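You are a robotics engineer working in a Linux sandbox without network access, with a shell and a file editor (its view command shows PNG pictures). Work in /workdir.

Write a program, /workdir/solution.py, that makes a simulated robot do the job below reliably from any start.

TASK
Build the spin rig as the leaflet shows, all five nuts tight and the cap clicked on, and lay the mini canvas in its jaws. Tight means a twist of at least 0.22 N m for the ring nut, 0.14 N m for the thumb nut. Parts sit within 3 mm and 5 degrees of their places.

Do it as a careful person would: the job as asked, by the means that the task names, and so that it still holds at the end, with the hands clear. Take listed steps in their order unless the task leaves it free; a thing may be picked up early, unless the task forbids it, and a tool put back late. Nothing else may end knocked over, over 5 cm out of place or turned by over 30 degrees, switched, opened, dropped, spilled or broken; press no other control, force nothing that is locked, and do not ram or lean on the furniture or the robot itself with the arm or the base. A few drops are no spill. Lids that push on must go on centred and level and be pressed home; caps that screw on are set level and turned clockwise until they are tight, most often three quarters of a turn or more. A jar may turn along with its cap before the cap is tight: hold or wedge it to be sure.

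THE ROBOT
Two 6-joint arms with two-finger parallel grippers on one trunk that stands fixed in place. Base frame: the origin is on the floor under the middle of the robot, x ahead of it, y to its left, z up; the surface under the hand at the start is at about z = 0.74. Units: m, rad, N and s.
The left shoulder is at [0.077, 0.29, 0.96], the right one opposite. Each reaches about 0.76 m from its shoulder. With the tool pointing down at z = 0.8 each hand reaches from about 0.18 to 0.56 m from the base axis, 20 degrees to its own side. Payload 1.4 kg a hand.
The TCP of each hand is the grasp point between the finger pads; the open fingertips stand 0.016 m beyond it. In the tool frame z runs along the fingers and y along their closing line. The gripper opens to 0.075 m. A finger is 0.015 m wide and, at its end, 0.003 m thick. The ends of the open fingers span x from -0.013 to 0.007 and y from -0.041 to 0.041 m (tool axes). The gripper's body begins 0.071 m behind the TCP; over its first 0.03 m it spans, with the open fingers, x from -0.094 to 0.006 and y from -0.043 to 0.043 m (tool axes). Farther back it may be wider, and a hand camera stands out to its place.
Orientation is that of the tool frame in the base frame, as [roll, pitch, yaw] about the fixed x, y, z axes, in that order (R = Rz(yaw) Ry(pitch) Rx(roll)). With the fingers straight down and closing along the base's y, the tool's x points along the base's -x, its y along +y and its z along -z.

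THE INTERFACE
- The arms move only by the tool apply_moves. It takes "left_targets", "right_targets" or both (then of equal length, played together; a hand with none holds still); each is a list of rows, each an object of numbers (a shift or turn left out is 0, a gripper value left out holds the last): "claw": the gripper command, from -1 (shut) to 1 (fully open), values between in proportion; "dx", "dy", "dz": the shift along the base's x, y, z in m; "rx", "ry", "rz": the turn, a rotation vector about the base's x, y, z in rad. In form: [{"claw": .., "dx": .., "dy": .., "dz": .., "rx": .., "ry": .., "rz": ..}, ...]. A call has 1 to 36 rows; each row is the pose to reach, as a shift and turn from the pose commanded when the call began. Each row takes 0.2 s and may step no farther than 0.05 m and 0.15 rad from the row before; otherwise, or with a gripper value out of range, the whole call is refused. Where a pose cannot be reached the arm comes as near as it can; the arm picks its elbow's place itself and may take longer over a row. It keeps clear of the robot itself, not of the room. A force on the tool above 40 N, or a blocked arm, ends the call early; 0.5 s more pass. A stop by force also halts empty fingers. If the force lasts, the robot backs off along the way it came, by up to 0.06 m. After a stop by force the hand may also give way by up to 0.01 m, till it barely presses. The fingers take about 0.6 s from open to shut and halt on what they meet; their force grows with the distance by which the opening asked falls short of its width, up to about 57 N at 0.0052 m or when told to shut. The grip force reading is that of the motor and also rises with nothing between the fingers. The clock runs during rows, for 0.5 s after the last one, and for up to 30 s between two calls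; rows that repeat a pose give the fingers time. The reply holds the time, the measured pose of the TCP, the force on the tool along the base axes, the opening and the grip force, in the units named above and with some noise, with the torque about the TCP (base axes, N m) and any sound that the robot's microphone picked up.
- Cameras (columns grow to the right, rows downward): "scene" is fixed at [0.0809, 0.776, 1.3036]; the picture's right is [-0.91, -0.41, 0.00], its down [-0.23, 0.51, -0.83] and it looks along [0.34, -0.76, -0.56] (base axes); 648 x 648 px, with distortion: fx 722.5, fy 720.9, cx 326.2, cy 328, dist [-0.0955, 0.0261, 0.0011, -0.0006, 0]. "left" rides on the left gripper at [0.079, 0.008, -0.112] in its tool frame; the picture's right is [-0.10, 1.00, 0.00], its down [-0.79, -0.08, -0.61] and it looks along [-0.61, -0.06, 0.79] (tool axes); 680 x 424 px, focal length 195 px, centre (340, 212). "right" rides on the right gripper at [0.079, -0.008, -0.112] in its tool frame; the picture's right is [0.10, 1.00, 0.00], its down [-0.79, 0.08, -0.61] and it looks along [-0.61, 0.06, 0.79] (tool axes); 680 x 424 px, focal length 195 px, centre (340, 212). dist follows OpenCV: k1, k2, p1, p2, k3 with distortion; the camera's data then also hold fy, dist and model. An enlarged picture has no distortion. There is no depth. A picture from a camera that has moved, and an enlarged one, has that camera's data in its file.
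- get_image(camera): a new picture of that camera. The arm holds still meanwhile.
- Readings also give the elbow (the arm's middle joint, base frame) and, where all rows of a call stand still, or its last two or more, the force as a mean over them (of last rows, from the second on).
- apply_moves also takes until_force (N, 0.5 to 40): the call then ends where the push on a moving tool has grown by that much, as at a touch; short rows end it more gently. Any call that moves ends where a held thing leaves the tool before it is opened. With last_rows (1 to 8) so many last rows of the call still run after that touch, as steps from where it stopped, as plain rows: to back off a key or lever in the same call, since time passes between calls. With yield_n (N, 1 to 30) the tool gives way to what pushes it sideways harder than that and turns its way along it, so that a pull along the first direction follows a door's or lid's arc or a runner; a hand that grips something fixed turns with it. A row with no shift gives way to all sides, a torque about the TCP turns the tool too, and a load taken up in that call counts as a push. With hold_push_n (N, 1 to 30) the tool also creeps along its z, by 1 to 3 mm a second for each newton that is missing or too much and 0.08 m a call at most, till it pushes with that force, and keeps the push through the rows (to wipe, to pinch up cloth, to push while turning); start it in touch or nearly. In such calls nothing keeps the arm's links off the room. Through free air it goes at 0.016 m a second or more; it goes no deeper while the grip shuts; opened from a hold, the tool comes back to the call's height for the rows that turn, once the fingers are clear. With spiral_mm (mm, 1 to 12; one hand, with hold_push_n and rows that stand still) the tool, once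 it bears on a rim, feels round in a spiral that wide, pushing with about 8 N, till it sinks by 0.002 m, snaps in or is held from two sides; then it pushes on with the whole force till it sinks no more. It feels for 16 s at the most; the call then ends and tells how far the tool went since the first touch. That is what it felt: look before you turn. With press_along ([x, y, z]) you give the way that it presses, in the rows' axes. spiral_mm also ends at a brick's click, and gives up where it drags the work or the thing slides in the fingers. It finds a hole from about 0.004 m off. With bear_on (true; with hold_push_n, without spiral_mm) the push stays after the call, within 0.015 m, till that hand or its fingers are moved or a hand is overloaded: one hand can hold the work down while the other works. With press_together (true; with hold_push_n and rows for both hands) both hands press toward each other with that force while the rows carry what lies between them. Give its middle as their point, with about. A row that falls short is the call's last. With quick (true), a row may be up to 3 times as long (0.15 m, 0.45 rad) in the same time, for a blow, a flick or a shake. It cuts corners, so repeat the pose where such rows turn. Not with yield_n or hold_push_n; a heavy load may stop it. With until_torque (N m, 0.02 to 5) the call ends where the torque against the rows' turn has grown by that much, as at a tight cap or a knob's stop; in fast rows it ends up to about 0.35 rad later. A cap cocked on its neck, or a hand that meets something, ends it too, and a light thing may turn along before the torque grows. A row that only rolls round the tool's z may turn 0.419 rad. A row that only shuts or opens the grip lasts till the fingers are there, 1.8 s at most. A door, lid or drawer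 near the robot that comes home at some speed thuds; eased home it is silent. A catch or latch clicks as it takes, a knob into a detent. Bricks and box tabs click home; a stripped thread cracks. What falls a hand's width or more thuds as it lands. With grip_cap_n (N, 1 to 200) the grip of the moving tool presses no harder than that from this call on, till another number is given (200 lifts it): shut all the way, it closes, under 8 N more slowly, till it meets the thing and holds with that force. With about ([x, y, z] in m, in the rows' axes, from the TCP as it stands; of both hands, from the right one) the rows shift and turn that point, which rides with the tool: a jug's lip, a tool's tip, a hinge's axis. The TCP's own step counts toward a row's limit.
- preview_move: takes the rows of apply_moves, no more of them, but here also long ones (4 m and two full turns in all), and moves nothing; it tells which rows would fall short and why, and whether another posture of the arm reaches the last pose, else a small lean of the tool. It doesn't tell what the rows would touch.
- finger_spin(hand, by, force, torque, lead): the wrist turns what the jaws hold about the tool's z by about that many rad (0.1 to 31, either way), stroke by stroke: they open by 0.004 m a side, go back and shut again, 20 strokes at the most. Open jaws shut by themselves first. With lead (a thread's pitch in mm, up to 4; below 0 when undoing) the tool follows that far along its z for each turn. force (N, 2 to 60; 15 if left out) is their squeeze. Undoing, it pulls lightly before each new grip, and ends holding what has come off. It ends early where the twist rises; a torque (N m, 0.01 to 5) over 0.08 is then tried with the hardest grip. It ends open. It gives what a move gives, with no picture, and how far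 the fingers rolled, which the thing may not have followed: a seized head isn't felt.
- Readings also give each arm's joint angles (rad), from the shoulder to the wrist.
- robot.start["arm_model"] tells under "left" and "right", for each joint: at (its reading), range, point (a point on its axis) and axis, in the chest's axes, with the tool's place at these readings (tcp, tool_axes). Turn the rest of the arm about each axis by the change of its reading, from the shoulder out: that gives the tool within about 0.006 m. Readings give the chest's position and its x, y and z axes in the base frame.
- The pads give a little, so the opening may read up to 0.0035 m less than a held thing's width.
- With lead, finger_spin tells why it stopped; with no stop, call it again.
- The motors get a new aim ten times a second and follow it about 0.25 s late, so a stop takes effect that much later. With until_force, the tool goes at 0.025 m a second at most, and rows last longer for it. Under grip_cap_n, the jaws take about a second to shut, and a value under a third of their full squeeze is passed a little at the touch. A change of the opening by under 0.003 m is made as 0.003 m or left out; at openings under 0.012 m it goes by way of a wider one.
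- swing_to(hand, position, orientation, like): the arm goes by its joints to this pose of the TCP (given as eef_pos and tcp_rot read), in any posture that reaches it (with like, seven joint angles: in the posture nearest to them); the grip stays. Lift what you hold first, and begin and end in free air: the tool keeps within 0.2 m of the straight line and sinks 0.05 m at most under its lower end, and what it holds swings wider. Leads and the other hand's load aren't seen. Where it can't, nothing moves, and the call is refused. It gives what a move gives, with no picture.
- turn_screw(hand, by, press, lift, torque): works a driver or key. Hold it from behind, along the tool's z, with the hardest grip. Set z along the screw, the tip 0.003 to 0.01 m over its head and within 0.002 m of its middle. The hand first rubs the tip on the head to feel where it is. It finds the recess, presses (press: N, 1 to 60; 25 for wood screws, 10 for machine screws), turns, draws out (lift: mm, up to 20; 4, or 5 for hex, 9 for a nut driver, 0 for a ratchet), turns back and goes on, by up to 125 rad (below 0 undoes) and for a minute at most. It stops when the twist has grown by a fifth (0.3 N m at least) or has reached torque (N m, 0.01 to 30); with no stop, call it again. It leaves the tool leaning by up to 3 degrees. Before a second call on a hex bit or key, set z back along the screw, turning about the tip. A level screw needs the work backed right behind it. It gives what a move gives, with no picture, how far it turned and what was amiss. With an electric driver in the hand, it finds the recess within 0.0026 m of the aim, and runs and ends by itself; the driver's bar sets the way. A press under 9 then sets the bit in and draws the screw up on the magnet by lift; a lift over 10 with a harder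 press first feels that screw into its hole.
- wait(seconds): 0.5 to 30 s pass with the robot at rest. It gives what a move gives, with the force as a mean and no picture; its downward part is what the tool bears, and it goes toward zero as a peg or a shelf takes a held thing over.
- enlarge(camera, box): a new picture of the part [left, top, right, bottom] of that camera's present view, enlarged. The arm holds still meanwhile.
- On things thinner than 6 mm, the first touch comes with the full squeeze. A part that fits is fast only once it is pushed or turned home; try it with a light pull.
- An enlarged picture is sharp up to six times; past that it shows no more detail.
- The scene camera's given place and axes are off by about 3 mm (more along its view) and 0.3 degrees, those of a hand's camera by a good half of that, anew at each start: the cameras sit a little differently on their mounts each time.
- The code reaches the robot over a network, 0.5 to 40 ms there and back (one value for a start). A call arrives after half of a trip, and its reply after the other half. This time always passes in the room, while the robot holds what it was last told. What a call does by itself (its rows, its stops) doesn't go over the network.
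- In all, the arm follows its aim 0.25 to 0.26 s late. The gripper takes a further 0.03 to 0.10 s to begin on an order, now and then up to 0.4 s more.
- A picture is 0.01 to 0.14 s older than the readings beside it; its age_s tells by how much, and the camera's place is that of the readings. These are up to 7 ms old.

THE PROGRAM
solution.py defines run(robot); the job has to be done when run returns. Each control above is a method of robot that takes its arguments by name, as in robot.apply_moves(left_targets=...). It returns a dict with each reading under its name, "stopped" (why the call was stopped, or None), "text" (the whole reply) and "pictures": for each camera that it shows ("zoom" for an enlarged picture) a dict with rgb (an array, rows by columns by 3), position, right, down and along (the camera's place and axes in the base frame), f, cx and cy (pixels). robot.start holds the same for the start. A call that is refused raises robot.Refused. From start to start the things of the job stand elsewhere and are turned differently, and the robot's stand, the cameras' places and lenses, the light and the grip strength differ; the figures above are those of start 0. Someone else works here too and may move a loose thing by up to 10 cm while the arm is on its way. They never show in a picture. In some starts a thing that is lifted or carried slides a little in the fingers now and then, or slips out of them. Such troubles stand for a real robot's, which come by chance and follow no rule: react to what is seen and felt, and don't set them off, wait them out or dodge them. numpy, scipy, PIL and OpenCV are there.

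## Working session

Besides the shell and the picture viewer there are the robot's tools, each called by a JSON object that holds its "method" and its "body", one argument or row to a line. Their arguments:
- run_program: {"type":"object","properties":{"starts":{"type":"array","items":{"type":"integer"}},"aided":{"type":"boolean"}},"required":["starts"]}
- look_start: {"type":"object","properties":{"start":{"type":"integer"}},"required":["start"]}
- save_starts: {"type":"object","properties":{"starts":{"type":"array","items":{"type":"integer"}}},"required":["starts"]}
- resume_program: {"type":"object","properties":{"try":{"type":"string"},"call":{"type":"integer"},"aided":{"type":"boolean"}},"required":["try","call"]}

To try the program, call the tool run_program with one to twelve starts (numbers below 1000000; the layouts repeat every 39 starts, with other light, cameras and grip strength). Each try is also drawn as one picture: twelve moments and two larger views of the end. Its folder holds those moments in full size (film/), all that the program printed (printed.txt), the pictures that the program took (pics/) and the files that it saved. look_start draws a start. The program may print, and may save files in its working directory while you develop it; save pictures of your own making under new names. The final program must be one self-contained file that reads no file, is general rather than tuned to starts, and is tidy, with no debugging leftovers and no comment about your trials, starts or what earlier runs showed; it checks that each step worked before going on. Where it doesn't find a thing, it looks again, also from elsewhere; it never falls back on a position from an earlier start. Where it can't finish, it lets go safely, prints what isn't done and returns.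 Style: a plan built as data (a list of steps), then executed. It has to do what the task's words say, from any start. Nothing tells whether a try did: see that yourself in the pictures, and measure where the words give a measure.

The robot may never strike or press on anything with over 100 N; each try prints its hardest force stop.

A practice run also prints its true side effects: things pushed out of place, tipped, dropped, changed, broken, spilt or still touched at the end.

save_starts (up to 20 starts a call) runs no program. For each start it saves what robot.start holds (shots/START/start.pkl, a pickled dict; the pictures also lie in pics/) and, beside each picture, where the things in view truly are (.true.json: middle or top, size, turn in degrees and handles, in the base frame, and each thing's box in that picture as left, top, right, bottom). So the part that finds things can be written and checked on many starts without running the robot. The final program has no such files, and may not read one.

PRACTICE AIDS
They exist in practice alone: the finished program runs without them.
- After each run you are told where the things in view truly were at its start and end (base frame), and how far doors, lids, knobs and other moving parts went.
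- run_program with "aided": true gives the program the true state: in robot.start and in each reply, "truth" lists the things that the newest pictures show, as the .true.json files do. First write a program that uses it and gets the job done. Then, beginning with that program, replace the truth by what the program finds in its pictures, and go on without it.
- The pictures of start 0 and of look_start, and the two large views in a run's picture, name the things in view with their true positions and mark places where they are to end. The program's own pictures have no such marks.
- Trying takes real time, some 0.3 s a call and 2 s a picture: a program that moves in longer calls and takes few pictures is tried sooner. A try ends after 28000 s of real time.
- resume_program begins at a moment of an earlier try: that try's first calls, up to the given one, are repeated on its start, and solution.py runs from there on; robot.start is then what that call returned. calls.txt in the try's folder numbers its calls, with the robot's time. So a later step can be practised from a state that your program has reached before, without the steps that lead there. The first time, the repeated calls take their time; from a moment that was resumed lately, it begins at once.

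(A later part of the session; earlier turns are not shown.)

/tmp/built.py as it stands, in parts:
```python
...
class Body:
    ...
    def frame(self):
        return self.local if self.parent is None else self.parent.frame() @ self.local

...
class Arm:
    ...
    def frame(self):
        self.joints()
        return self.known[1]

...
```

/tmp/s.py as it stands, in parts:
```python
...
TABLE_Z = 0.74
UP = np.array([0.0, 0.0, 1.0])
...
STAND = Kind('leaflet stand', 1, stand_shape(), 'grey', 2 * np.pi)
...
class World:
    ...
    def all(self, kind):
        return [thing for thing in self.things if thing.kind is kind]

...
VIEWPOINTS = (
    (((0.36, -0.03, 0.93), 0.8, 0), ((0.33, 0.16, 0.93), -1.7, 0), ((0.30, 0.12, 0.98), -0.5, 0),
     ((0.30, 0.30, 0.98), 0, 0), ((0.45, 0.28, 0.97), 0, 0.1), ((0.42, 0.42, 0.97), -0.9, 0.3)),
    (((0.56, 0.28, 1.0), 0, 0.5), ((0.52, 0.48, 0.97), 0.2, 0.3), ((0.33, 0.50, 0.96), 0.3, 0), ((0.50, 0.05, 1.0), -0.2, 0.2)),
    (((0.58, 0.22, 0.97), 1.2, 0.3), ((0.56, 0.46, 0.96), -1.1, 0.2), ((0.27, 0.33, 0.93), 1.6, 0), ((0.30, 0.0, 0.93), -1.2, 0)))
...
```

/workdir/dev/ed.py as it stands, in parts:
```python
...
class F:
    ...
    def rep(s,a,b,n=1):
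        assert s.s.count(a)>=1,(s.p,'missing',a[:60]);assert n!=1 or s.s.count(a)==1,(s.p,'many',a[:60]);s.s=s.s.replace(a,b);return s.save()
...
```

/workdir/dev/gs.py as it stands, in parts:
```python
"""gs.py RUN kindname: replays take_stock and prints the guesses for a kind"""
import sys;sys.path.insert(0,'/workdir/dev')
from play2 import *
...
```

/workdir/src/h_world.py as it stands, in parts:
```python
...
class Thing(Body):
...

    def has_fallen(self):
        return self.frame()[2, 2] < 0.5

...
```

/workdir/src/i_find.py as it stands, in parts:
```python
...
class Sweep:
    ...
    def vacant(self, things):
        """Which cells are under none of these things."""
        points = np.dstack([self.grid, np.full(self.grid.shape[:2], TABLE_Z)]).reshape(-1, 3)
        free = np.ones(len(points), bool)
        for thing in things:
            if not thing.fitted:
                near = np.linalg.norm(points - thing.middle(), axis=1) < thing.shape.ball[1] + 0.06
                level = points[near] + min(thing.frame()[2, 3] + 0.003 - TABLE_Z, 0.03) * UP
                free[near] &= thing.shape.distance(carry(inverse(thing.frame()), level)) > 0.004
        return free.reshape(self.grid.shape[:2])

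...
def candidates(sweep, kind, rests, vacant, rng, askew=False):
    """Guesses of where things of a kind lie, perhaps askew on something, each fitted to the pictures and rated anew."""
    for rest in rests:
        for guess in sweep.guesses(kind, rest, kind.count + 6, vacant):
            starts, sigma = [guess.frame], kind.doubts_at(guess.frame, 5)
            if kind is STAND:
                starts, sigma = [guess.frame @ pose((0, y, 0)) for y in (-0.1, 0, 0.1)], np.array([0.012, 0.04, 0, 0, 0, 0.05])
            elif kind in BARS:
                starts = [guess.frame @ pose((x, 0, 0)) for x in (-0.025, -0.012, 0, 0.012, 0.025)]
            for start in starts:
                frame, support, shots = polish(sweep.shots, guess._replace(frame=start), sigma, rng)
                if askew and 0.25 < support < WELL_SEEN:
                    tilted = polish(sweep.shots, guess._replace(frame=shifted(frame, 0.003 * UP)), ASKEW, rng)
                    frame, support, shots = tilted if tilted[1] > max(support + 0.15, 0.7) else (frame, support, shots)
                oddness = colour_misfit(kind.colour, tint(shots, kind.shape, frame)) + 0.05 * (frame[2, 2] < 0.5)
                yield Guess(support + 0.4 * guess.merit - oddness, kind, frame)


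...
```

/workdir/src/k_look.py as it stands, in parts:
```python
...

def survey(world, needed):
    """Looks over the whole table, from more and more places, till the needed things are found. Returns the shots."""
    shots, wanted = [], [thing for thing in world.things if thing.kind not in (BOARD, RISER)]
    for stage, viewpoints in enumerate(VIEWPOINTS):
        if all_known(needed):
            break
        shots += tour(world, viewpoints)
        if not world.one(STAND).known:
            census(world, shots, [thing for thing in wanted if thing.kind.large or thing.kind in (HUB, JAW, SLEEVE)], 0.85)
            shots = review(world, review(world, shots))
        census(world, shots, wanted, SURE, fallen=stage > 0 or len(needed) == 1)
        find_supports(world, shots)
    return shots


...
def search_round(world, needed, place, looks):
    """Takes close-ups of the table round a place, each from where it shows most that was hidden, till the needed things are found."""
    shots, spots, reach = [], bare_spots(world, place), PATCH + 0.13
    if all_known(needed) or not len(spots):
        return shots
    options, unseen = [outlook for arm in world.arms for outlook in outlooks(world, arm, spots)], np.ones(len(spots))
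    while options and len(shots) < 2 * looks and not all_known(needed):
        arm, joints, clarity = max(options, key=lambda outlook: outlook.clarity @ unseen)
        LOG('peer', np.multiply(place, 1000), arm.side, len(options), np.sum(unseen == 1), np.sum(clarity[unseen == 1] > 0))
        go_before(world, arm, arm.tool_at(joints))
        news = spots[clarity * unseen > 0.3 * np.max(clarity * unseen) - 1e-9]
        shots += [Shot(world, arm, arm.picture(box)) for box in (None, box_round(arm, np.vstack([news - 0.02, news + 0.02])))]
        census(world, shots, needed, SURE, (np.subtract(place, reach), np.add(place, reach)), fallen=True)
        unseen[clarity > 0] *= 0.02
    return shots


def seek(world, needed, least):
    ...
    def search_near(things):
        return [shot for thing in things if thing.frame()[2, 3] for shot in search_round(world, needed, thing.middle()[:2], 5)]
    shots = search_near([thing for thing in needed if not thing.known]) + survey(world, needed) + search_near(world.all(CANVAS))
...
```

View /workdir/out/a.png

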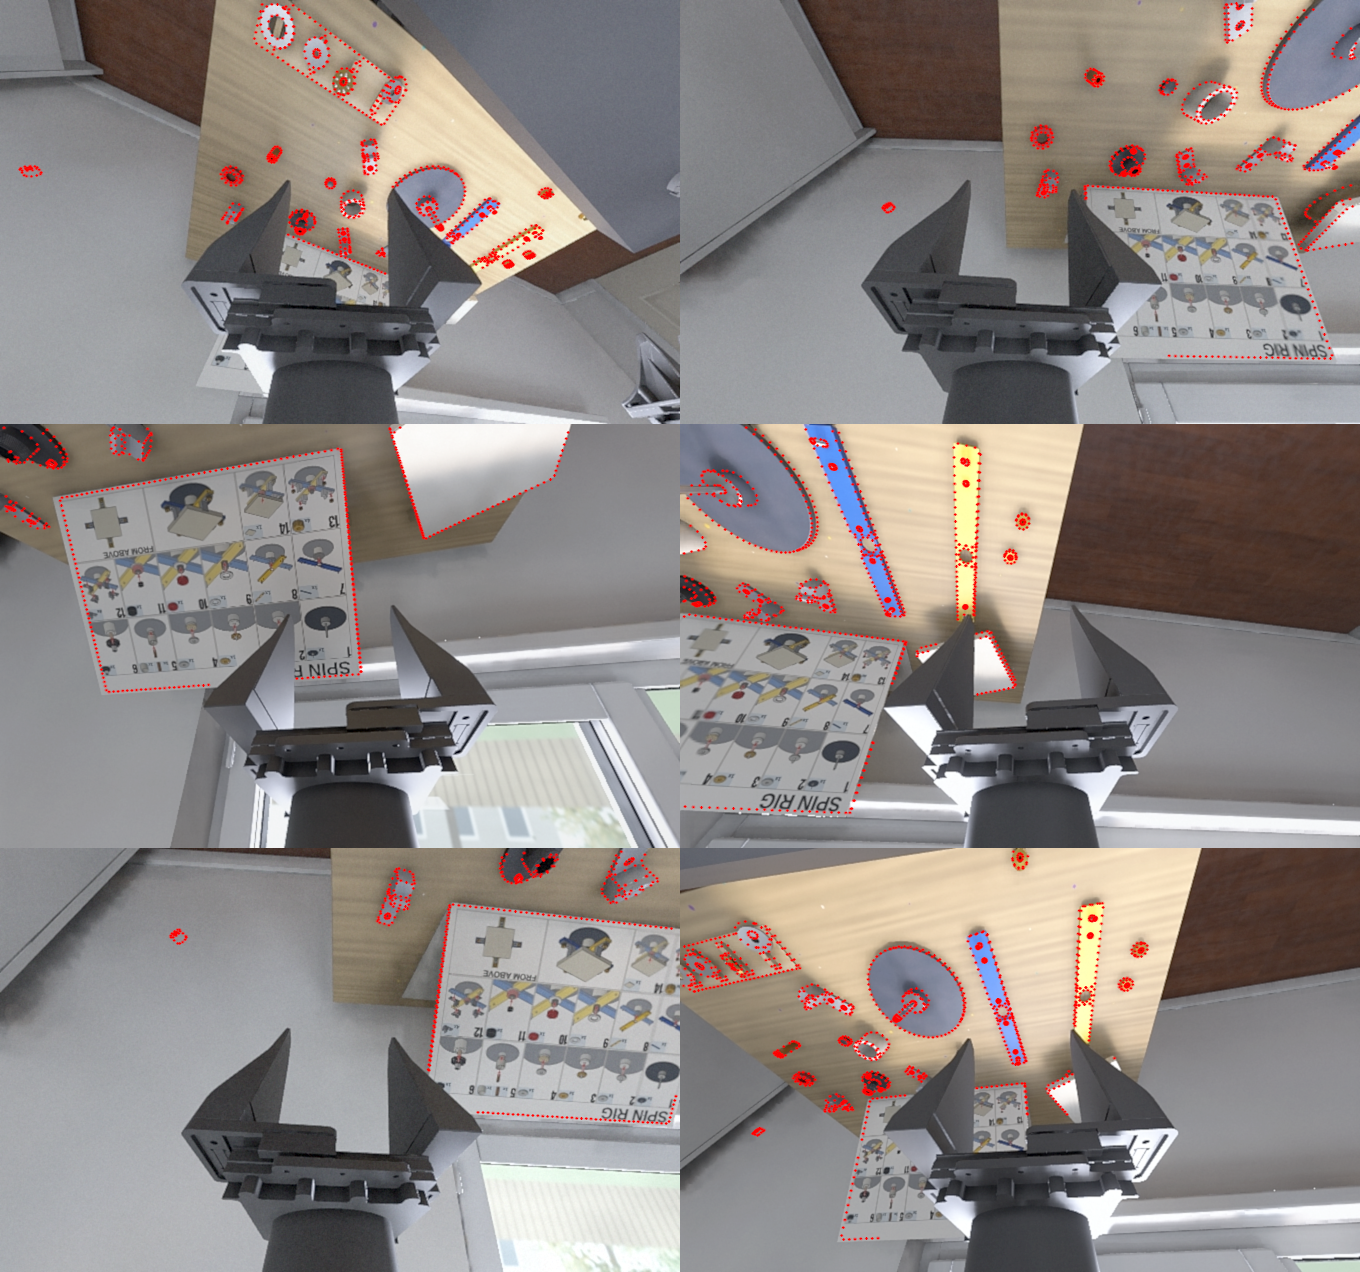

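```bash
cd /workdir && cat dev/ed.py && cat > /tmp/e1.py <<'E'
import sys;sys.path.insert(0,'/workdir/dev')
from ed import *
f=F('i_find')
f.rep("min(thing.frame()[2, 3] + 0.003 - TABLE_Z, 0.03) * UP","min(thing.frame()[2, 3] + 0.003 - TABLE_Z, 0.05) * UP")
f.rep("for y in (-0.1, 0, 0.1)], np.array([0.012, 0.04, 0, 0, 0, 0.05])","for y in np.linspace(-0.15, 0.15, 7)], np.array([0.012, 0.03, 0, 0, 0, 0.05])")
f.rep("+ 0.05 * (frame[2, 2] < 0.5)","+ 0.1 * (frame[2, 2] < 0.5) - 0.08 * (kind is STAND)")
f=F('k_look')
f.rep('''def survey(world, needed):''','''def may_have_fallen(things):
    return all(thing.was_seen() for thing in things)


def survey(world, needed):''')
f.rep("    for stage, viewpoints in enumerate(VIEWPOINTS):","    for viewpoints in VIEWPOINTS:")
f.rep("fallen=stage > 0 or len(needed) == 1)","fallen=may_have_fallen(needed))")
f.rep("np.add(place, reach)), fallen=True)","np.add(place, reach)), may_have_fallen(needed))")
f.rep("if thing.frame()[2, 3] for shot","if thing.was_seen() for shot")
f=F('h_world')
f.rep('''    def has_fallen(self):''','''    def was_seen(self):
        return self.frame()[2, 3] > 0

    def has_fallen(self):''')
E
python /tmp/e1.py; nproc; sleep 420; cat /tmp/dry.txt | tail -n +9
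```

```text
"""tiny editing helper"""
import re
class F:
    def __init__(s,n): s.p='/workdir/src/%s.py'%n if '/' not in n else '/workdir/'+n;s.s=open(s.p).read()
    def rep(s,a,b,n=1):
        assert s.s.count(a)>=1,(s.p,'missing',a[:60]);assert n!=1 or s.s.count(a)==1,(s.p,'many',a[:60]);s.s=s.s.replace(a,b);return s.save()
    def put(s,name,text):
        """replace def/class name (at any indent) by text"""
        g=list(re.finditer(r'^( *)(def|class) %s\b'%name,s.s,re.M));assert len(g)==1,(s.p,name,len(g));g=g[0]
        e=re.compile(r'\n+(?=^ {0,%d}\S)|\n*\Z'%len(g[1]),re.M).search(s.s,g.end())
        s.s=s.s[:g.start()]+text.strip('\n')+s.s[e.start():] if text else s.s[:g.start()]+s.s[e.end():];return s.save()
    def before(s,name,text):
        g=re.search(r'^( *)(@\w+.*\n *)?(def|class) %s\b'%name,s.s,re.M);s.s=s.s[:g.start()]+text.strip('\n')+('\n\n' if g[1] else '\n\n\n')+s.s[g.start():];return s.save()
    def save(s): open(s.p,'w').write(s.s);return s
2
24 OK 1328s pics 345 cpu 88 t17 t18 t19 t20 t21 t22 |  | 
25 OK 1327s pics 341 cpu 92 t9 t20 t22 |  | 
26 OK 1323s pics 345 cpu 76 t17 t21 t21 |  | 22 hit -7 let_go
27 OK 1351s pics 350 cpu 80 t17 t18 t20 t21 |  | 
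28 OK 1331s pics 347 cpu 89 t12 t18 t20 t21 t22 | 4 the bearing washer cannot be brought to its seat | 22 hit -8 let_go
29 OK 1345s pics 343 cpu 71 t19 t21 |  | 22 hit -7 let_go
30 FAILED 21 screw on (thumb nut) 1105s pics 299 cpu 85 t12 t18 | 21 the thumb nut cannot be brought to its seat | 
31 OK 1369s pics 352 cpu 86 t12 t17 t17 t17 t18 |  | 22 hit -5 let_go
32 OK 1387s pics 348 cpu 76 t20 t21 t22 |  | 
33 OK 1328s pics 342 cpu 57 t17 t20 t21 t21 t21 |  | 
36 OK 1319s pics 342 cpu 70 t12 t17 t21 |  | 
37 OK 1309s pics 339 cpu 69 t20 |  | 
38 OK 1328s pics 346 cpu 59 t16 t17 t20 t21 t21 t21 |  | 
14 OK 1378s pics 353 cpu 70 s8 t12 t16 s17 t20 t21 |  | 
9 OK 1336s pics 347 cpu 77 t12 t18 t20 |  | 
```

```bash
cd /workdir && cat src/n_mount.py src/o_rotor.py src/q_screw.py
```

```text
# ---------------------------------------------------------------- fitting a held part onto the rig

PASSED = 0.0023
IN_HAND_DRIFT = np.array([0.2 * MM, 0.05 * MM, 0.2 * MM, 0.2 * DEG, 0.6 * DEG, 0.2 * DEG])
ABOVE_ENTRY = 0.015
LIGHT_PUSH = 1.3


def check_seat(world, arm, thing, peg, felt=True):
    """Looks whether a fitted part lies where it is thought to. It may also hang higher or askew on its peg, or have fallen off.

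    A part that was not felt going down, and is not seen well, counts as seated only if it lies nowhere else.
    """
    carrier, place = thing.parent, thing.local
    view, doubtful = watch_rig(world, arm, (thing.middle(), 0.08), [thing])
    if felt and not doubtful:
        return
    frames = [carrier.frame() @ raised(place, height) for height in np.arange(0, peg + 0.003, 0.005)]
    if thing.kind is THUMB_NUT:
        frames += [nudged(frames[0], (0, 0, 0.004, 0.5 * np.cos(way), 0.5 * np.sin(way), 0)) for way in np.arange(8) * np.pi / 4]
    support = world.refit(arm, view, thing, frames, doubts(1.2, 2.5, 6 if thing.kind in (JAW, THUMB_NUT) else 1.5, 4 * bool(thing.kind.period)))
    off = gap(thing.local, place)
    if support > WELL_SEEN and (length(off[:2]) > 0.003 or off[2] > 0.003 or length(off[3:5]) > 4.5 * DEG):
        thing.put(None, thing.frame(), doubts(1, 1, 2, 2))
        thing.fitted = False
        raise Trouble('the %s does not lie on its seat' % thing.kind.name)
    if support < (0.25 if felt else WELL_SEEN):
        thing.lose()
        if support > 0.4:
            search_round(world, [thing], thing.middle()[:2], 3)
        if thing.known or support <= 0.4:
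            raise Dropped('the %s is not on the rig' % thing.kind.name)
    thing.mount(carrier, place, doubts(0.5, 0.7, 0.7, 2 if thing.kind.period else 0))


class Mating:
    """A held part on its way down onto its seat, which is given in the axes of the part that carries it.

    catches are the heights above the seat at which it may catch, the highest first.
    """

    def __init__(self, world, arm, carrier, seat, catches):
        self.world, self.arm, self.thing, self.carrier, self.seat, self.catches = world, arm, arm.held, carrier, seat, catches
        self.misjudged, self.rocks = 0.0, arm.held.kind in (JAW, THUMB_NUT, CANVAS)
        self.hold = arm.held.local

    def tool(self, height, aside=(0, 0, 0), lean=(0, 0, 0)):
        return nudged(self.carrier.frame() @ self.seat, np.r_[(height + self.misjudged) * UP + aside, lean]) @ inverse(self.thing.local)

    def miss(self):
        return gap(self.thing.frame(), self.carrier.frame() @ self.seat)

    def height(self):
        return self.miss()[2] - self.misjudged

    def observe(self):
        """Looks at the part and its seat."""
        middle = (self.carrier.frame() @ self.seat + self.thing.frame())[:3, 3] / 2
        touching = self.height() < self.catches[0] + 0.002
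        self.thing.doubt(IN_HAND_DRIFT * (1 + touching))
        view, slid = watch_rig(self.world, self.arm, (middle, 0.075), [self.thing], 1.5 if self.rocks and touching else 0.35)
        if slid:
            refit_held(self.world, self.arm, view)
        LOG('   miss', self.miss() * ([1000] * 3 + [57.3] * 3))
        if length(gap(self.thing.local, self.hold)[3:]) > 20 * DEG:
            raise Trouble('the %s has turned in the fingers' % self.thing.kind.name)
        if touching and length(self.miss()[:2]) > 0.012:
            raise Trouble('the %s has gone down beside its seat' % self.thing.kind.name)

    def centre(self, height):
        glide(self.arm, self.tool(height), 0.006)
        servo(self.arm, lambda: self.tool(height), self.observe, self.thing.local[:3, 3], 0.0012)

    def feel_height(self):
        """Sets the part on the peg beside its hole, to learn how far its height is misjudged."""
        aside = 0.005 * unit(self.arm.frame()[:3, 1] * (1, 1, 0))
        glide(self.arm, self.tool(self.catches[0] + 0.004, aside), 0.004)
        glide(self.arm, self.tool(self.catches[0] - 0.004, aside), 0.003, free=False)
        self.misjudged = float(np.clip(self.height() - self.catches[0], -0.003, 0.003))
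        LOG('   felt', self.miss() * ([1000] * 3 + [57.3] * 3))

    def sweep(self, way, tilt, reach=0.0055):
        """Dips one side of the part's hole, draws that side in against the peg and levels the part, bearing down lightly."""
        height, rows = self.height(), np.arange(1, 19)
        offsets = np.interp(rows, (0, 4, 10, 15, 18), (self.miss()[:3] @ way, 0.0025, -reach, -0.7 * reach, 0))
        tilts = np.interp(rows, (0, 4, 10, 15), (0, tilt, tilt, 0))
        tools = [self.tool(height, way * offset, np.cross(UP, way) * lean) for offset, lean in zip(offsets, tilts)]
        checked(self.arm, self.arm.follow(self.arm.joints_for(np.array(tools)), rest=0, free=False,
                                          bend=self.arm.bend_for(-LIGHT_PUSH * UP, self.thing.frame()[:3, 3])))
        LOG('   swept', self.miss() * ([1000] * 3 + [57.3] * 3))

    def dab(self, aside):
        """Lifts the part off and sets it down again a little aside, so that it does not drag the rotor round."""
        height = self.height()
        tools = [self.tool(height + lift * MM, share * aside) for lift, share in ((2.5, 0), (4, -0.5), (4, 0.5), (3, 1), (1, 1), (-1, 1), (-3, 1))]
        checked(self.arm, self.arm.follow(self.arm.joints_for(np.array(tools)), rest=0, free=False))
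        LOG('   dabbed', self.miss() * ([1000] * 3 + [57.3] * 3))

    def feel_way(self, stalls):
        """Works a part that has caught. It is swept along the fingers' closing line, since it would pivot in them otherwise."""
        way = unit(self.arm.frame()[:3, 1] * (1, 1, 0))
        if self.thing.kind in BARS and self.height() < 0.012 and stalls % 4 or self.rocks and stalls % 3 != 1:
            self.dab(turn(2.4 * (stalls - 1) * UP) @ unit(self.miss()[:3] * (1, 1, 0)) * -0.0016)
        else:
            way = turn(self.world.rng.normal(0, 0.1 * stalls) * UP) @ way
            self.sweep(way if way @ self.miss()[:3] > 0 else -way, (3 if self.thing.kind.large and self.height() < 0.013 else 7) * DEG)

    def pass_below(self, level, aim):
        """Lowers the part toward aim till it is seen to be below level, feeling for the way where it catches."""
        lowest, stalls = self.height(), 0
        while stalls < 15:
            if stalls % 5 == 4:
                self.centre(self.height() + 0.004)
            glide(self.arm, self.tool(max(aim, self.height() - (0.005 if stalls else 0.014))), 0.003, free=False)
            LOG('   sank %.1f' % (aim * 1000), self.miss() * ([1000] * 3 + [57.3] * 3))
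            if self.rocks or not level < self.height() < lowest - 0.004:
                self.observe()
            if self.height() < level + self.rocks * min(0.0003 * stalls, 0.0013):
                return
            if self.height() < lowest - 0.004:
                lowest, stalls = self.height(), 0
            else:
                stalls += 1
                self.feel_way(stalls)
        raise Trouble('the %s does not go down onto its seat' % self.thing.kind.name)

    def sink(self, floor):
        """Lowers the part past all catches till it is this high above its seat."""
        for catch in self.catches:
            if self.height() > catch + 0.006:
                self.pass_below(catch + 0.006, catch + 0.002)
            if self.height() > catch - PASSED:
                self.pass_below(catch - PASSED, max(catch - 2 * PASSED, floor - 0.002))
        self.pass_below(floor + PASSED, floor - 0.002)

    def press(self):
        """Bears down on the part harder and harder till it snaps home or tips, and eases off again. Tells whether it snapped."""
        arm, joints = self.arm, self.arm.joints()
        bend = arm.bend_for(-UP, self.thing.frame()[:3, 3])
        for force in range(4, 33, 4):
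            before = self.miss()[:3]
            done = arm.follow(np.tile(arm.joints(), (2, 1)), rest=1, free=False, bend=np.outer((force - 2, force), bend))
            LOG('   pressed', force, self.miss() * ([1000] * 3 + [57.3] * 3), arm.force, arm.heard)
            if 'snap' in arm.heard or not done or length(self.miss()[:3] - before) > 0.0055:
                break
        arm.follow(np.tile(joints, (3, 1)), rest=0, free=False, bend=np.outer((0.6, 0.3, 0), force * bend))
        return 'snap' in arm.heard

    def start(self):
        """Carries the part to just above its first catch."""
        go_before(self.world, self.arm, self.tool(self.catches[0] + ABOVE_ENTRY))
        self.observe()
        self.centre(self.catches[0] + 0.003)

    def release(self, rest=0.0):
        """Lets go of the part, which lies on its seat or this high above it."""
        let_go(self.arm)
        self.thing.mount(self.carrier, raised(self.seat, rest), doubts(0.4, 0.7 if rest else 0.3, 0.5, 1.0 if self.thing.kind.period else 0))
        self.world.settle_rotor()

    def leave(self, rest=0.0):
        """Lets go of the part and looks how it lies."""
        felt = self.arm.held is not None
        self.release(rest)
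        if self.thing.kind is HUB:
            scan_rotor(self.world, self.arm)
        check_seat(self.world, self.arm, self.thing, self.catches[0] - rest, felt)
        LOG('SITS', self.thing.kind.name, gap(self.thing.local, self.seat) * ([1000] * 3 + [57.3] * 3))
# ---------------------------------------------------------------- turning the rotor

NOTCH = 15 * DEG
ROLL_STEP, QUICK_ROLL_STEP = 0.13, 0.4
NECK_CRANKS = pinches(21.2, 22, 0, range(0, 360, 30), 20, pitches=(0, 20))
BAR_CRANKS = [grasp for x in (-42, 42) for grasp in pinches(30, 2, x, (0, 180), 20, pitches=(0, -20, 20))]


def free_turns(world):
    """The turns, in whole notches and the least first, through which the rotor can go without touching anything."""
    parts, axis = world.rotor(), world.one(HUB).frame()
    solids = [(thing.shape, thing.frame(), 0.0) for thing in world.things if thing.known and not thing.fitted and not thing.parent] + TRUNK
    turns = [0.0]
    for sign in (-1, 1):
        angles = sign * np.arange(1, 37) * NOTCH / 3
        moves = np.array([axis @ upright(0, 0, 0, angle) @ inverse(axis) for angle in angles])
        free = room([Mover(part.shape, moves @ part.frame(), 0.008, 0.0) for part in parts], solids, False) > 0.003
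        turns += list(angles[np.logical_and.accumulate(free)][2::3])
    return sorted(turns, key=abs)


def turning_cost(angle):
    return 0.7 + 0.1 * abs(angle) if angle else 0


def roll(arm, axis, angle, drift=np.zeros(6), **options):
    """Turns the hand, as far as its joints allow, about the z axis of a frame that drifts meanwhile. Tells whether nothing stopped it."""
    start, shares = inverse(axis) @ arm.frame(), eased(int(1.25 * abs(angle) / (QUICK_ROLL_STEP if options.get('quick') else ROLL_STEP)) + 2)
    path = arm.joints_for(np.array([nudged(axis, share * drift) @ upright(0, 0, 0, share * angle) @ start for share in shares]))
    within = np.logical_and.accumulate(arm.leeway(path) >= min(0.015, arm.leeway(path[0])))
    return arm.follow(path[within], **options)


def best_crank(world, angle):
    """The best grasp for turning the rotor so far, in the axes of the part that is taken, and that part."""
    hub, bars = world.one(HUB), [part for part in world.rotor() if part.kind in BARS]
    options, grasps = [], BAR_CRANKS if bars else NECK_CRANKS
    for arm, part in itertools.product(world.arms, bars or [hub]):
        costs = np.zeros(len(grasps))
        for share in np.linspace(0, 1, int(abs(angle) / (2 * NOTCH)) + 2):
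            with hub.turned(share * angle):
                costs = np.maximum(costs, rate_grasps(arm, part.frame()[None], grasps, obstacles(world, arm), STANDOFF)[:, 0])
        options += [(Choice(cost + grasp.cost, arm, grasp), part) for cost, grasp in zip(costs, grasps)]
    return min(options, key=lambda option: option[0].cost)


def turn_rotor(world, angle):
    """Takes the rotor near its middle and turns it, in two goes if one is too much for the arms."""
    hub, ((cost, arm, grasp, _), part) = world.one(HUB), best_crank(world, angle)
    LOG('turn rotor %.0f' % (angle / DEG), arm.side, cost)
    if cost > BEARABLE_COST and abs(angle) > 2.5 * NOTCH:
        turn_rotor(world, angle / 2)
        return turn_rotor(world, angle / 2)
    if cost == np.inf:
        raise NoRoom('the rotor cannot be turned')
    stand_before(world, arm, part, grasp)
    grip(world, arm, part, grasp)
    before = arm.frame()
    done = roll(arm, hub.frame(), angle)
    hub.local = hub.local @ upright(0, 0, 0, yaw_of(arm.frame() @ inverse(before)))
    world.settle_rotor()
    checked(arm, done)
    let_go(arm)
    inspect(world, arm, hub)
    if part is hub:
        scan_rotor(world, arm)
# ---------------------------------------------------------------- tightening nuts

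AMPLE_TWIST = 0.13
RUNNING_GRIP = 25
SPIN_GRASPS = {RING_NUT: pinches(36, 3, force=45, pitches=(0, 12, 24), pitch_cost=4),
               THUMB_NUT: pinches(19.6, 4.2, force=55, pitches=(0, 12), pitch_cost=8)}
HOLDS = [grasp for sign in (-1, 1) for grasp in pinches(30, 0, sign * 116, (90 + 90 * sign,), 30, pitches=(64, 58, 52, 45, 35))
         + pinches(6, 13, sign * 113, range(0, 360, 20), 30, 1.0, (64, 55, 45))]
SPINNING_HAND = Shape().drum(45, 0, 45).drum(80, 45, 71).drum(112, 71, 160).drum(85, 160, 260)
Window = namedtuple('Window', 'cost arm grasp angle')
Window.__doc__ = 'A grasp from which a hand can roll clockwise by angle.'


def height_over_seat(nut, step):
    return nut.local[2, 3] - step.seats[0].frames[0, 2, 3]


def best_window(world, arm, nut):
    """The best stroke that an arm can make on a nut."""
    grasps, turns = SPIN_GRASPS[nut.kind], np.array([upright(0, 0, 0, -i * NOTCH) for i in range(24)])
    costs = rate_grasps(arm, nut.frame() @ turns, grasps, obstacles(world, arm, [nut]), 0.0) + [[grasp.cost] for grasp in grasps]
    counts = np.arange(15)
    worst = np.maximum.accumulate(costs[:, (np.arange(24)[:, None] + counts) % 24], axis=2)
    totals = np.where(counts > 2, worst + 24 / np.maximum(counts, 1), np.inf)
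    index, first, count = np.unravel_index(totals.argmin(), totals.shape)
    return Window(totals.min(), arm, grasps[index]._replace(tool=turns[first] @ grasps[index].tool), count * NOTCH)


def best_hold(world, arm):
    """The best way for an arm to hold the end of a bar, if it can out of the way of a hand at the middle, and that bar."""
    bars = [world.one(kind) for kind in BARS]
    frames, solids = np.array([bar.frame() for bar in bars]), obstacles(world, arm)
    spinning = [(SPINNING_HAND, world.one(RING_NUT).frame(), 0.006)]
    costs = np.minimum(rate_grasps(arm, frames, HOLDS, solids + spinning, 0.0), rate_grasps(arm, frames, HOLDS, solids, 0.0) + 3)
    costs += [[grasp.cost] for grasp in HOLDS]
    grasp, bar = np.unravel_index(costs.argmin(), costs.shape)
    return Choice(costs.min(), arm, HOLDS[grasp]), bars[bar]


def ready_to_spin(world, nut):
    """Turns the rotor to where a hand works well on the nut, with the other hand holding a bar if the nut is the middle one."""
    def cost(arm, angle):
        with world.one(HUB).turned(angle):
            holding = best_hold(world, arm.partner)[0].cost if nut.kind is RING_NUT else 0
            return best_window(world, arm, nut).cost + holding + turning_cost(angle)
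    turns = [angle for angle in free_turns(world) if nut.kind is not RING_NUT or abs(angle) < 0.8]
    least, angle, side = min((cost(arm, angle), angle, side) for angle in turns for side, arm in enumerate(world.arms))
    LOG('spin', side, least, angle / DEG)
    if least == np.inf:
        raise NoRoom('the %s cannot be turned where it is' % nut.kind.name)
    if angle:
        turn_rotor(world, angle)
    arm = world.arms[side]
    if nut.kind is RING_NUT:
        choice, bar = best_hold(world, arm.partner)
        if choice.cost == np.inf:
            raise NoRoom('the rotor cannot be held')
        stand_before(world, choice.arm, bar, choice.grasp)
        grip(world, choice.arm, bar, choice.grasp)
    window = best_window(world, arm, nut)
    if window.cost == np.inf:
        raise NoRoom('there is no room to turn the %s' % nut.kind.name)
    return window


def run_down(arm, nut, angle, step, **options):
    """Turns a gripped nut clockwise and follows it down, bearing on it till its thread has caught. Tells whether nothing stopped it."""
    return roll(arm, nut.frame(), -angle, np.r_[-step.pitch * angle / (2 * np.pi) * UP, 0, 0, 0], free=False,
                bend=arm.bend_for(-1.0 * (nut.screwed < 4) * UP, nut.middle()), **options)


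def wring(arm, nut, angle, step):
    """Turns a gripped nut till it resists, and then on in small steps. Tells whether the wrist felt it to be tight."""
    axis, start = nut.frame(), arm.frame()
    friction = arm.friction.terms[5, 2] * STIFFNESS[5]
    ran = run_down(arm, nut, angle, step, rest=1, until_torque=0.1)
    done, held, twists = 2 - wrap(yaw_of(arm.frame() @ inverse(start)) + 2), inverse(axis) @ arm.frame(), [0, 0]
    LOG('  stroke %.0f of %.0f' % (done / DEG, angle / DEG), 'Tz %.2f %.2f' % (arm.torque[2], friction), 'h %.1f' % (1000 * height_over_seat(nut, step)), 'total %.0f' % ((nut.screwed + done) / DEG))
    for more in np.arange(2 * DEG, 0 if ran else min(angle - done, 40 * DEG), 2 * DEG):
        checked(arm, arm.follow(arm.joints_for(axis @ upright(0, 0, 0, -more) @ held)[None], rest=1, free=False))
        twists.append(arm.torque[2] - friction)
        if min(twists[-2:]) > step.twist + AMPLE_TWIST:
            break
    LOG('    twist', np.round(twists, 2).tolist()) if not ran else None
    return sorted(twists)[-2] > step.twist + (AMPLE_TWIST if len(twists) < 18 else AMPLE_TWIST / 2)


def stroke(arm, nut, angle, step):
    """Grips a nut, turns it and lets go: briskly while it is well above its seat, else feeling for it to come tight."""
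    brisk = nut.screwed + angle < step.thread - 0.9 and not nut.balked
    shut_on(arm, nut, RUNNING_GRIP if brisk else arm.grasp.force)
    if brisk:
        nut.balked = not run_down(arm, nut, angle, step, rest=0, quick=True)
        LOG('  brisk %.0f' % (angle / DEG), 'Tz %.2f' % arm.torque[2], 'h %.1f' % (1000 * height_over_seat(nut, step)), arm.force, 'w %.1f' % (1000 * arm.opening))
    else:
        nut.tight = wring(arm, nut, angle, step)
    arm.open_to(arm.grasp.width + 2 * FINGER_GAP)
    nut.screwed += angle
    nut.local = raised(nut.local, -np.clip(height_over_seat(nut, step), 0, step.pitch * angle / (2 * np.pi)))
    nut.doubt(doubts(0, 0.25, 0, 0))


def roll_back(world, window, nut):
    """Rolls the open hand back to where its stroke begins, and centres it on the nut."""
    arm, tool = window.arm, window.grasp.tool

    def behind():
        return wrap(yaw_of(nut.frame() @ tool @ inverse(arm.frame())) - 2) + 2

    def centred(angle):
        return nut.frame() @ upright(0, 0, 0, -angle) @ tool
    if length(gap(centred(behind()), arm.frame())[:2]) > 0.004:
        inspect(world, arm, nut)
    axis = pose(carry(arm.frame(), inverse(tool)[:3, 3]), arm.frame()[:3, :3] @ centred(behind())[:3, :3].T @ nut.frame()[:3, :3])
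    checked(arm, roll(arm, axis, behind(), gap(nut.frame(), axis), quick=True))
    short = behind()
    close_in(world, arm, nut, lambda: centred(short), 0.0016)
    return window.angle - short


def tighten(world, step, nut):
    """Runs a nut down its thread, stroke by stroke, till it is tight."""
    window = ready_to_spin(world, nut)
    arm, angle, most = window.arm, window.angle, max(nut.screwed, step.thread) + 4 * np.pi
    stand_before(world, arm, nut, window.grasp)
    if nut.screwed < 2 * np.pi:
        check_seat(world, arm, nut, step.catches[0] - height_over_seat(nut, step))
    else:
        inspect(world, arm, nut)
    reach_round(world, arm, nut, window.grasp)
    while not nut.tight:
        if angle < 2 * NOTCH or nut.screwed > most:
            raise Trouble('the %s does not come down' % nut.kind.name)
        stroke(arm, nut, angle, step)
        if not nut.tight:
            angle = roll_back(world, window, nut)
    for hand in (arm, arm.partner):
        if hand.grasp:
            let_go(hand)
    world.settle_rotor()
    inspect(world, arm, nut)
    LOG('TIGHT', nut.screwed / 2 / np.pi, 1000 * height_over_seat(nut, step))
    if height_over_seat(nut, step) > 0.002:
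        nut.tight = False
        raise Trouble('the %s stuck above its seat' % nut.kind.name)
```

```bash
cd /workdir && cat src/f_arm.py | sed -n 1,224p; sed -n 1,50p src/d_robot.py
```

```text
# ---------------------------------------------------------------- one arm

OFFSET, SAG, PLAY, WOBBLE = (slice(6 * i, 6 * i + 6) for i in range(4))
FOOT_SHIFT, TOOL_SHIFT = slice(24, 27), slice(27, 30)
WOBBLE_SIGMA = np.array([1.5, 2.0, 2.0, 3.0, 3.0, 3.0]) * 1e-3
ARM_SIGMA = np.r_[0.015, 0.02, 0.025, 0.05, 0.05, 0.06, 0, 0.002, 0.004, 0.015, 0.015, 0, [0.0012] * 6,
                  WOBBLE_SIGMA, [2 * MM] * 3, [2 * MM] * 3]
HALF_PLAY = 0.002
LAG_TERMS = np.array([[0, 0, 5.8, 0], [-1.5, -0.3, 3.5, 2], [-2, 0, 5.5, 1.9], [0, -3, 10, 4], [0, -22, 6.7, 32], [0, 0, 10.5, 0]]) * 1e-3
LAG_SIGMA = np.array([[2, 0, 2, 0], [3, 0.4, 3, 0.4], [3, 0.7, 3, 0.6], [3, 8, 3, 8], [2, 10, 2, 10], [2, 0, 3, 0]]) * 1e-3
LAG_SCATTER = np.array([2.5, 4.5, 6.5, 5, 3, 3.5]) * 1e-3
STILL = 0.0012
STIFFNESS = np.array([80.0, 80.0, 80.0, 10.0, 10.0, 10.0])
ROW_SHIFT, ROW_TURN, MOST_ROWS = 0.047, 0.14, 36
ROW_KEYS = ('dx', 'dy', 'dz', 'rx', 'ry', 'rz')


def steps_from(start, aims):
    """Poses as shifts and turns from start. A turn goes on growing past half a circle."""
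    last = np.zeros(3)
    for aim in aims:
        step = gap(aim, start)
        if length(step[3:] - last) > np.pi:
            step[3:] -= 2 * np.pi * unit(step[3:])
        last = step[3:]
        yield step


class Friction:
    """Learns how far each motor trails its aim, by the way it runs and the load it bears."""

    def __init__(self):
        self.terms, self.cov = LAG_TERMS.copy(), np.array([np.diag(sigma ** 2) for sigma in LAG_SIGMA])

    @staticmethod
    def causes(load, way):
        return np.stack(np.broadcast_arrays(1.0, load, way, way * np.abs(load)), axis=-1)

    def lag(self, load, way):
        return np.sum(self.causes(load, way) * self.terms, axis=-1)

    def learn(self, load, way, lag, moved):
        surprise = np.clip(lag - self.lag(load, way), -2.5 * LAG_SCATTER, 2.5 * LAG_SCATTER)
        for joint in np.flatnonzero(moved | (way * surprise > LAG_SCATTER)):
            causes, cov = self.causes(load, way)[joint], self.cov[joint] + np.diag([0.0005, 0, 0.0005, 0]) ** 2
            gain = cov @ causes / (causes @ cov @ causes + LAG_SCATTER[joint] ** 2)
            self.terms[joint] += gain * surprise[joint]
            self.cov[joint] = cov - np.outer(gain, causes @ cov)


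class Arm:
    """Moves one arm, knows how its links stand against the readings, and makes up for friction and play."""

    def __init__(self, robot, side, belief):
        self.robot, self.side, self.belief = robot, side, belief
        self.errors = np.zeros(len(ARM_SIGMA))
        self.errors[PLAY] = HALF_PLAY * np.array([1, 0.3, 0.3, 1, 1, 1])
        self.friction = Friction()
        self.last_way = np.zeros(6)
        self.motors = self.motors_in(robot.start)
        self.command, self.adrift, self.claw, self.partner = None, False, 1.0, None
        self.grasp, self.held, self.heard, self.caution = None, None, '', 1.0
        belief.enrol(self, ARM_SIGMA)
        self.fingers = {sign: Body(belief, FINGERS[sign], self, np.eye(4), np.zeros(6)) for sign in FINGERS}
        self.read(robot.start)
        picture = robot.start['pictures'][side]
        axes = Rotation.from_matrix(np.column_stack([picture['right'], picture['down'], picture['along']]))
        mount = inverse(tool_frame(side, self.motors)) @ pose(picture['position'], axes.as_matrix())
        self.camera = Body(belief, None, self, mount, doubts(2, 2, 0.2, 0.2))
        self.lens = View.of(picture)

    def motors_in(self, reply):
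        rotation = Rotation.from_euler('xyz', reply[self.side + '_tcp_rot']).as_matrix()
        return solve_joints(self.side, pose(reply[self.side + '_eef_pos'], rotation))

    def read(self, reply):
        motors = self.motors_in(reply)
        travel = motors - self.motors
        self.take_stance(motors, np.clip(self.last_way + travel * (np.abs(travel) > 0.0006) / HALF_PLAY, -1, 1),
                         reply[self.side + '_opening'])
        self.force, self.torque = np.array(reply[self.side + '_ft_force']), np.array(reply[self.side + '_torque'])
        self.clock = reply['time_s']

    def stance(self):
        return self.motors, self.last_way, self.opening

    def take_stance(self, motors, last_way, opening):
        """Notes where the motors stand; the farther they have gone, the less is known of the links' wobble."""
        keep = np.exp(-np.abs(motors - self.motors).max() / 0.8)
        self.errors[WOBBLE] *= keep
        self.belief.fade(self.slot[WOBBLE], keep, np.sqrt((1 - keep ** 2) * WOBBLE_SIGMA ** 2 + 0.0005 ** 2))
        self.motors, self.last_way, self.opening, self.known = motors, last_way, opening, None
        for sign, finger in self.fingers.items():
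            finger.local = pose((0, sign * opening / 2, 0))

    def in_range(self, joints, margin=0.04):
        return np.clip(joints, JOINT_LOW + self.errors[OFFSET] + margin, JOINT_HIGH + self.errors[OFFSET] - margin)

    def load(self, joints):
        return gravity_torques(link_frames(self.side, joints))

    def twist(self, joints):
        """How far the links stand from the motors' angles, play aside."""
        return self.errors[OFFSET] + self.errors[WOBBLE] + self.errors[SAG] * self.load(joints)

    def joints(self):
        if self.known is None:
            joints = self.motors + self.twist(self.motors) - self.errors[PLAY] * self.last_way
            self.known = joints, self.tool_at(joints)
        return self.known[0].copy()

    def frame(self):
        self.joints()
        return self.known[1]

    def tool_at(self, joints):
        return pose(self.errors[FOOT_SHIFT]) @ tool_frame(self.side, joints) @ pose(self.errors[TOOL_SHIFT])

    def joints_for(self, tool):
        return solve_joints(self.side, pose(-self.errors[FOOT_SHIFT]) @ tool @ pose(-self.errors[TOOL_SHIFT]))

    def leeway(self, joints):
        """How far the nearest motor is from the end of its range."""
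        motors = joints - self.errors[OFFSET]
        return np.minimum(motors - JOINT_LOW, JOINT_HIGH - motors).min(axis=-1)

    def slopes(self, point):
        frames = link_frames(self.side, self.joints())
        axes = np.array([frames[i, :3, axis] for i, axis in enumerate(JOINT_AXES)])
        by_joint = np.vstack([np.cross(axes, point - frames[:6, :3, 3]).T, axes.T])
        slopes = np.zeros((6, len(self.belief.cov)))
        slopes[:, self.slot] = np.hstack([by_joint, by_joint * gravity_torques(frames), -by_joint * self.last_way, by_joint,
                                          np.eye(6, 3), np.vstack([frames[6, :3, :3], np.zeros((3, 3))])])
        return slopes

    def correct(self, change):
        self.errors, self.known = self.errors + change, None

    def call(self, name, **arguments):
        """Any control of the robot that leaves this arm's commanded pose unknown."""
        self.command = None
        reply = getattr(self.robot, name)(**arguments)
        self.read(reply)
        self.heard += str(reply.get('heard', ''))
        return reply

    def anchor(self):
        """Makes the pose in which the arm stands its commanded pose. Close to the trunk the robot may refuse, and it is only roughly so."""
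        aim = tool_frame(self.side, np.clip(self.motors + self.friction.lag(self.load(self.motors), 0), JOINT_LOW + 0.004, JOINT_HIGH - 0.004))
        self.adrift = True
        with suppress(self.robot.Refused):
            self.call('swing_to', hand=self.side, position=aim[:3, 3].tolist(),
                      orientation=Rotation.from_matrix(aim[:3, :3]).as_euler('xyz').tolist())
            self.adrift = False
        self.command = aim

    def send(self, aims, **options):
        """Commands these tool poses, one a row. Tells whether all rows ran."""
        aims = list(aims)
        while aims:
            steps = itertools.takewhile(lambda step: length(step[3:]) < 4, steps_from(self.command, aims[:MOST_ROWS]))
            rows = [dict(zip(ROW_KEYS, step.tolist()), claw=self.claw) for step in steps]
            reply = self.call('apply_moves', **{self.side + '_targets': rows}, **options)
            if reply['stopped'] or 'out of reach' in reply['text']:
                self.partner.command = None
                return False
            self.command, aims = aims[len(rows) - 1], aims[len(rows):]
        return True

    def bend_for(self, force, point):
        """How far the motors must be aimed beyond their places to push with this force at a point."""
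        frames = link_frames(self.side, self.joints())
        return np.array([np.cross(frames[i, :3, axis], point - frames[i, :3, 3]) @ force for i, axis in enumerate(JOINT_AXES)]) / STIFFNESS

    def follow(self, path, rest=2, free=True, bend=np.zeros(6), **options):
        """Takes the links through these joint angles, one a row. Tells whether all rows ran."""
        if self.command is None or self.adrift:
            self.anchor()
        lean = np.atleast_2d(bend)[-1]
        at, way, before, places, ways = self.joints(), np.sign(lean) * (np.abs(lean) > STILL), self.motors, [], []
        for joints in path:
            moving = np.abs(joints - at) > STILL
            way = np.where(moving, np.sign(joints - at), way)
            at = np.where(moving | (way * (joints - at) > 0), joints, at)
            places.append(at)
            ways.append(way)
        places, ways, aims = np.array(places), np.array(ways), [solve_joints(self.side, self.command)]
        motors = places - self.twist(places) + self.errors[PLAY] * np.where(ways == 0, self.last_way, ways)
        for aim in np.clip(motors + bend + self.friction.lag(self.load(places), ways), JOINT_LOW + 0.004, JOINT_HIGH - 0.004):
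            aims += list(self.rows_between(aims[-1], aim, 3 if options.get('quick') else 1))
        done = self.send(tool_frame(self.side, np.array(aims[1:] + aims[-1:] * rest)), **options)
        if done and len(path) > 3:
            self.last_way = np.where(np.abs(path[-1] - path[-4]) > 0.02, way, self.last_way)
            self.known = None
        if done and free and rest:
            self.friction.learn(self.load(at), way, aims[-1] - self.motors, way * (self.motors - before) > 0.004)
        return done

    def rows_between(self, start, end, haste):
        """Joint angles from start to end in as few rows as the robot takes."""
        for count in itertools.count(1):
            joints = np.linspace(start, end, count + 1)
            tools = tool_frame(self.side, joints)
            steps = [gap(b, a) for a, b in zip(tools, tools[1:])]
            if all(length(step[:3]) < haste * ROW_SHIFT and length(step[3:]) < haste * ROW_TURN for step in steps):
                return joints[1:]

    def open_to(self, opening):
        before, self.claw = self.claw, float(np.clip(2 * opening / FULL_OPENING - 1, -1, 1))
        if self.claw != before or abs(self.opening - opening) > 0.003:
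            self.work_fingers()

    def shut(self, force):
        self.claw = -1.0
        self.work_fingers(grip_cap_n=force)

    def work_fingers(self, **options):
        if self.command is None:
            self.anchor()
        self.send([self.command], **options)

    def picture(self, box=None):
        reply = self.robot.get_image(camera=self.side) if box is None else self.robot.enlarge(camera=self.side, box=box)
        return View.of(next(iter(reply['pictures'].values())))
# ---------------------------------------------------------------- the robot's build

SHOULDERS = {'left': np.array([0.06, 0.3, 0.96]), 'right': np.array([0.06, -0.3, 0.96])}
SHOULDER_OUT, UPPER_ARM, FOREARM, WRIST, ELBOW_BEND = 0.02, 0.264, 0.25224, 0.074, 0.24013
TOOL_POINT = np.array([0.044, 0.0, 0.1663])
JOINT_LOW = np.array([-2.4, -1.536, 0.42, -1.536, -1.536, -2.059])
JOINT_HIGH = np.array([2.4, 2.059, 3.054, 1.536, 1.536, 2.059])
JOINT_AXES = (2, 1, 1, 1, 0, 2)
LINK_LOADS = ((1, 12.0, UPPER_ARM / 2), (2, 10.0, FOREARM / 2), (3, 6.0, 0.04), (5, 10.0, 0.06))
FULL_OPENING = 0.075
FINGERTIP = np.array([(-5, 0, 16), (5.5, 0, 16)]) * MM


def link_frames(side, joints):
    """The frames of the six links and of the tool, for one posture or many."""
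    joints = np.asarray(joints, float)
    angles = joints + (0, 0, -ELBOW_BEND, ELBOW_BEND, 0, 0)
    places = (SHOULDERS[side], (SHOULDER_OUT, 0, 0), (0, 0, UPPER_ARM), (0, 0, FOREARM), (0, 0, WRIST), (0, 0, 0))
    frame, frames = np.eye(4), []
    for i, (axis, place) in enumerate(zip(JOINT_AXES, places)):
        step = np.tile(pose(place), joints.shape[:-1] + (1, 1))
        a, b = (axis + 1) % 3, (axis + 2) % 3
        step[..., a, a] = step[..., b, b] = np.cos(angles[..., i])
        step[..., b, a] = np.sin(angles[..., i])
        step[..., a, b] = -step[..., b, a]
        frame = frame @ step
        frames.append(frame)
    return np.stack(frames + [frame @ pose(TOOL_POINT)], axis=-3)


def tool_frame(side, joints):
    return link_frames(side, joints)[..., 6, :, :]


def solve_joints(side, tool):
    """The joint angles for one tool pose or many; the elbow's is out of range where the arm is too short."""
    wrist = tool[..., :3, 3] - tool[..., :3, :3] @ TOOL_POINT - SHOULDERS[side]
    swing = np.arctan2(wrist[..., 1], wrist[..., 0])
    cos, sin = np.cos(swing)[..., None], np.sin(swing)[..., None]
    outward, sideways = cos * tool[..., 0, :3] + sin * tool[..., 1, :3], cos * tool[..., 1, :3] - sin * tool[..., 0, :3]
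    pitch = np.arctan2(outward[..., 2], tool[..., 2, 2]) % (2 * np.pi)
    out = np.hypot(wrist[..., 0], wrist[..., 1]) - SHOULDER_OUT - WRIST * np.sin(pitch)
    up = wrist[..., 2] - WRIST * np.cos(pitch)
    bend = np.arccos(np.clip((out ** 2 + up ** 2 - UPPER_ARM ** 2 - FOREARM ** 2) / (2 * UPPER_ARM * FOREARM), -1, 1))
    shoulder = np.arctan2(out, up) - np.arctan2(FOREARM * np.sin(bend), UPPER_ARM + FOREARM * np.cos(bend))
    return np.stack([swing, shoulder, bend + ELBOW_BEND, pitch - shoulder - bend - ELBOW_BEND,
                     -np.arcsin(np.clip(sideways[..., 2], -1, 1)), np.arctan2(sideways[..., 0], sideways[..., 1])], axis=-1)


def gravity_torques(frames):
```

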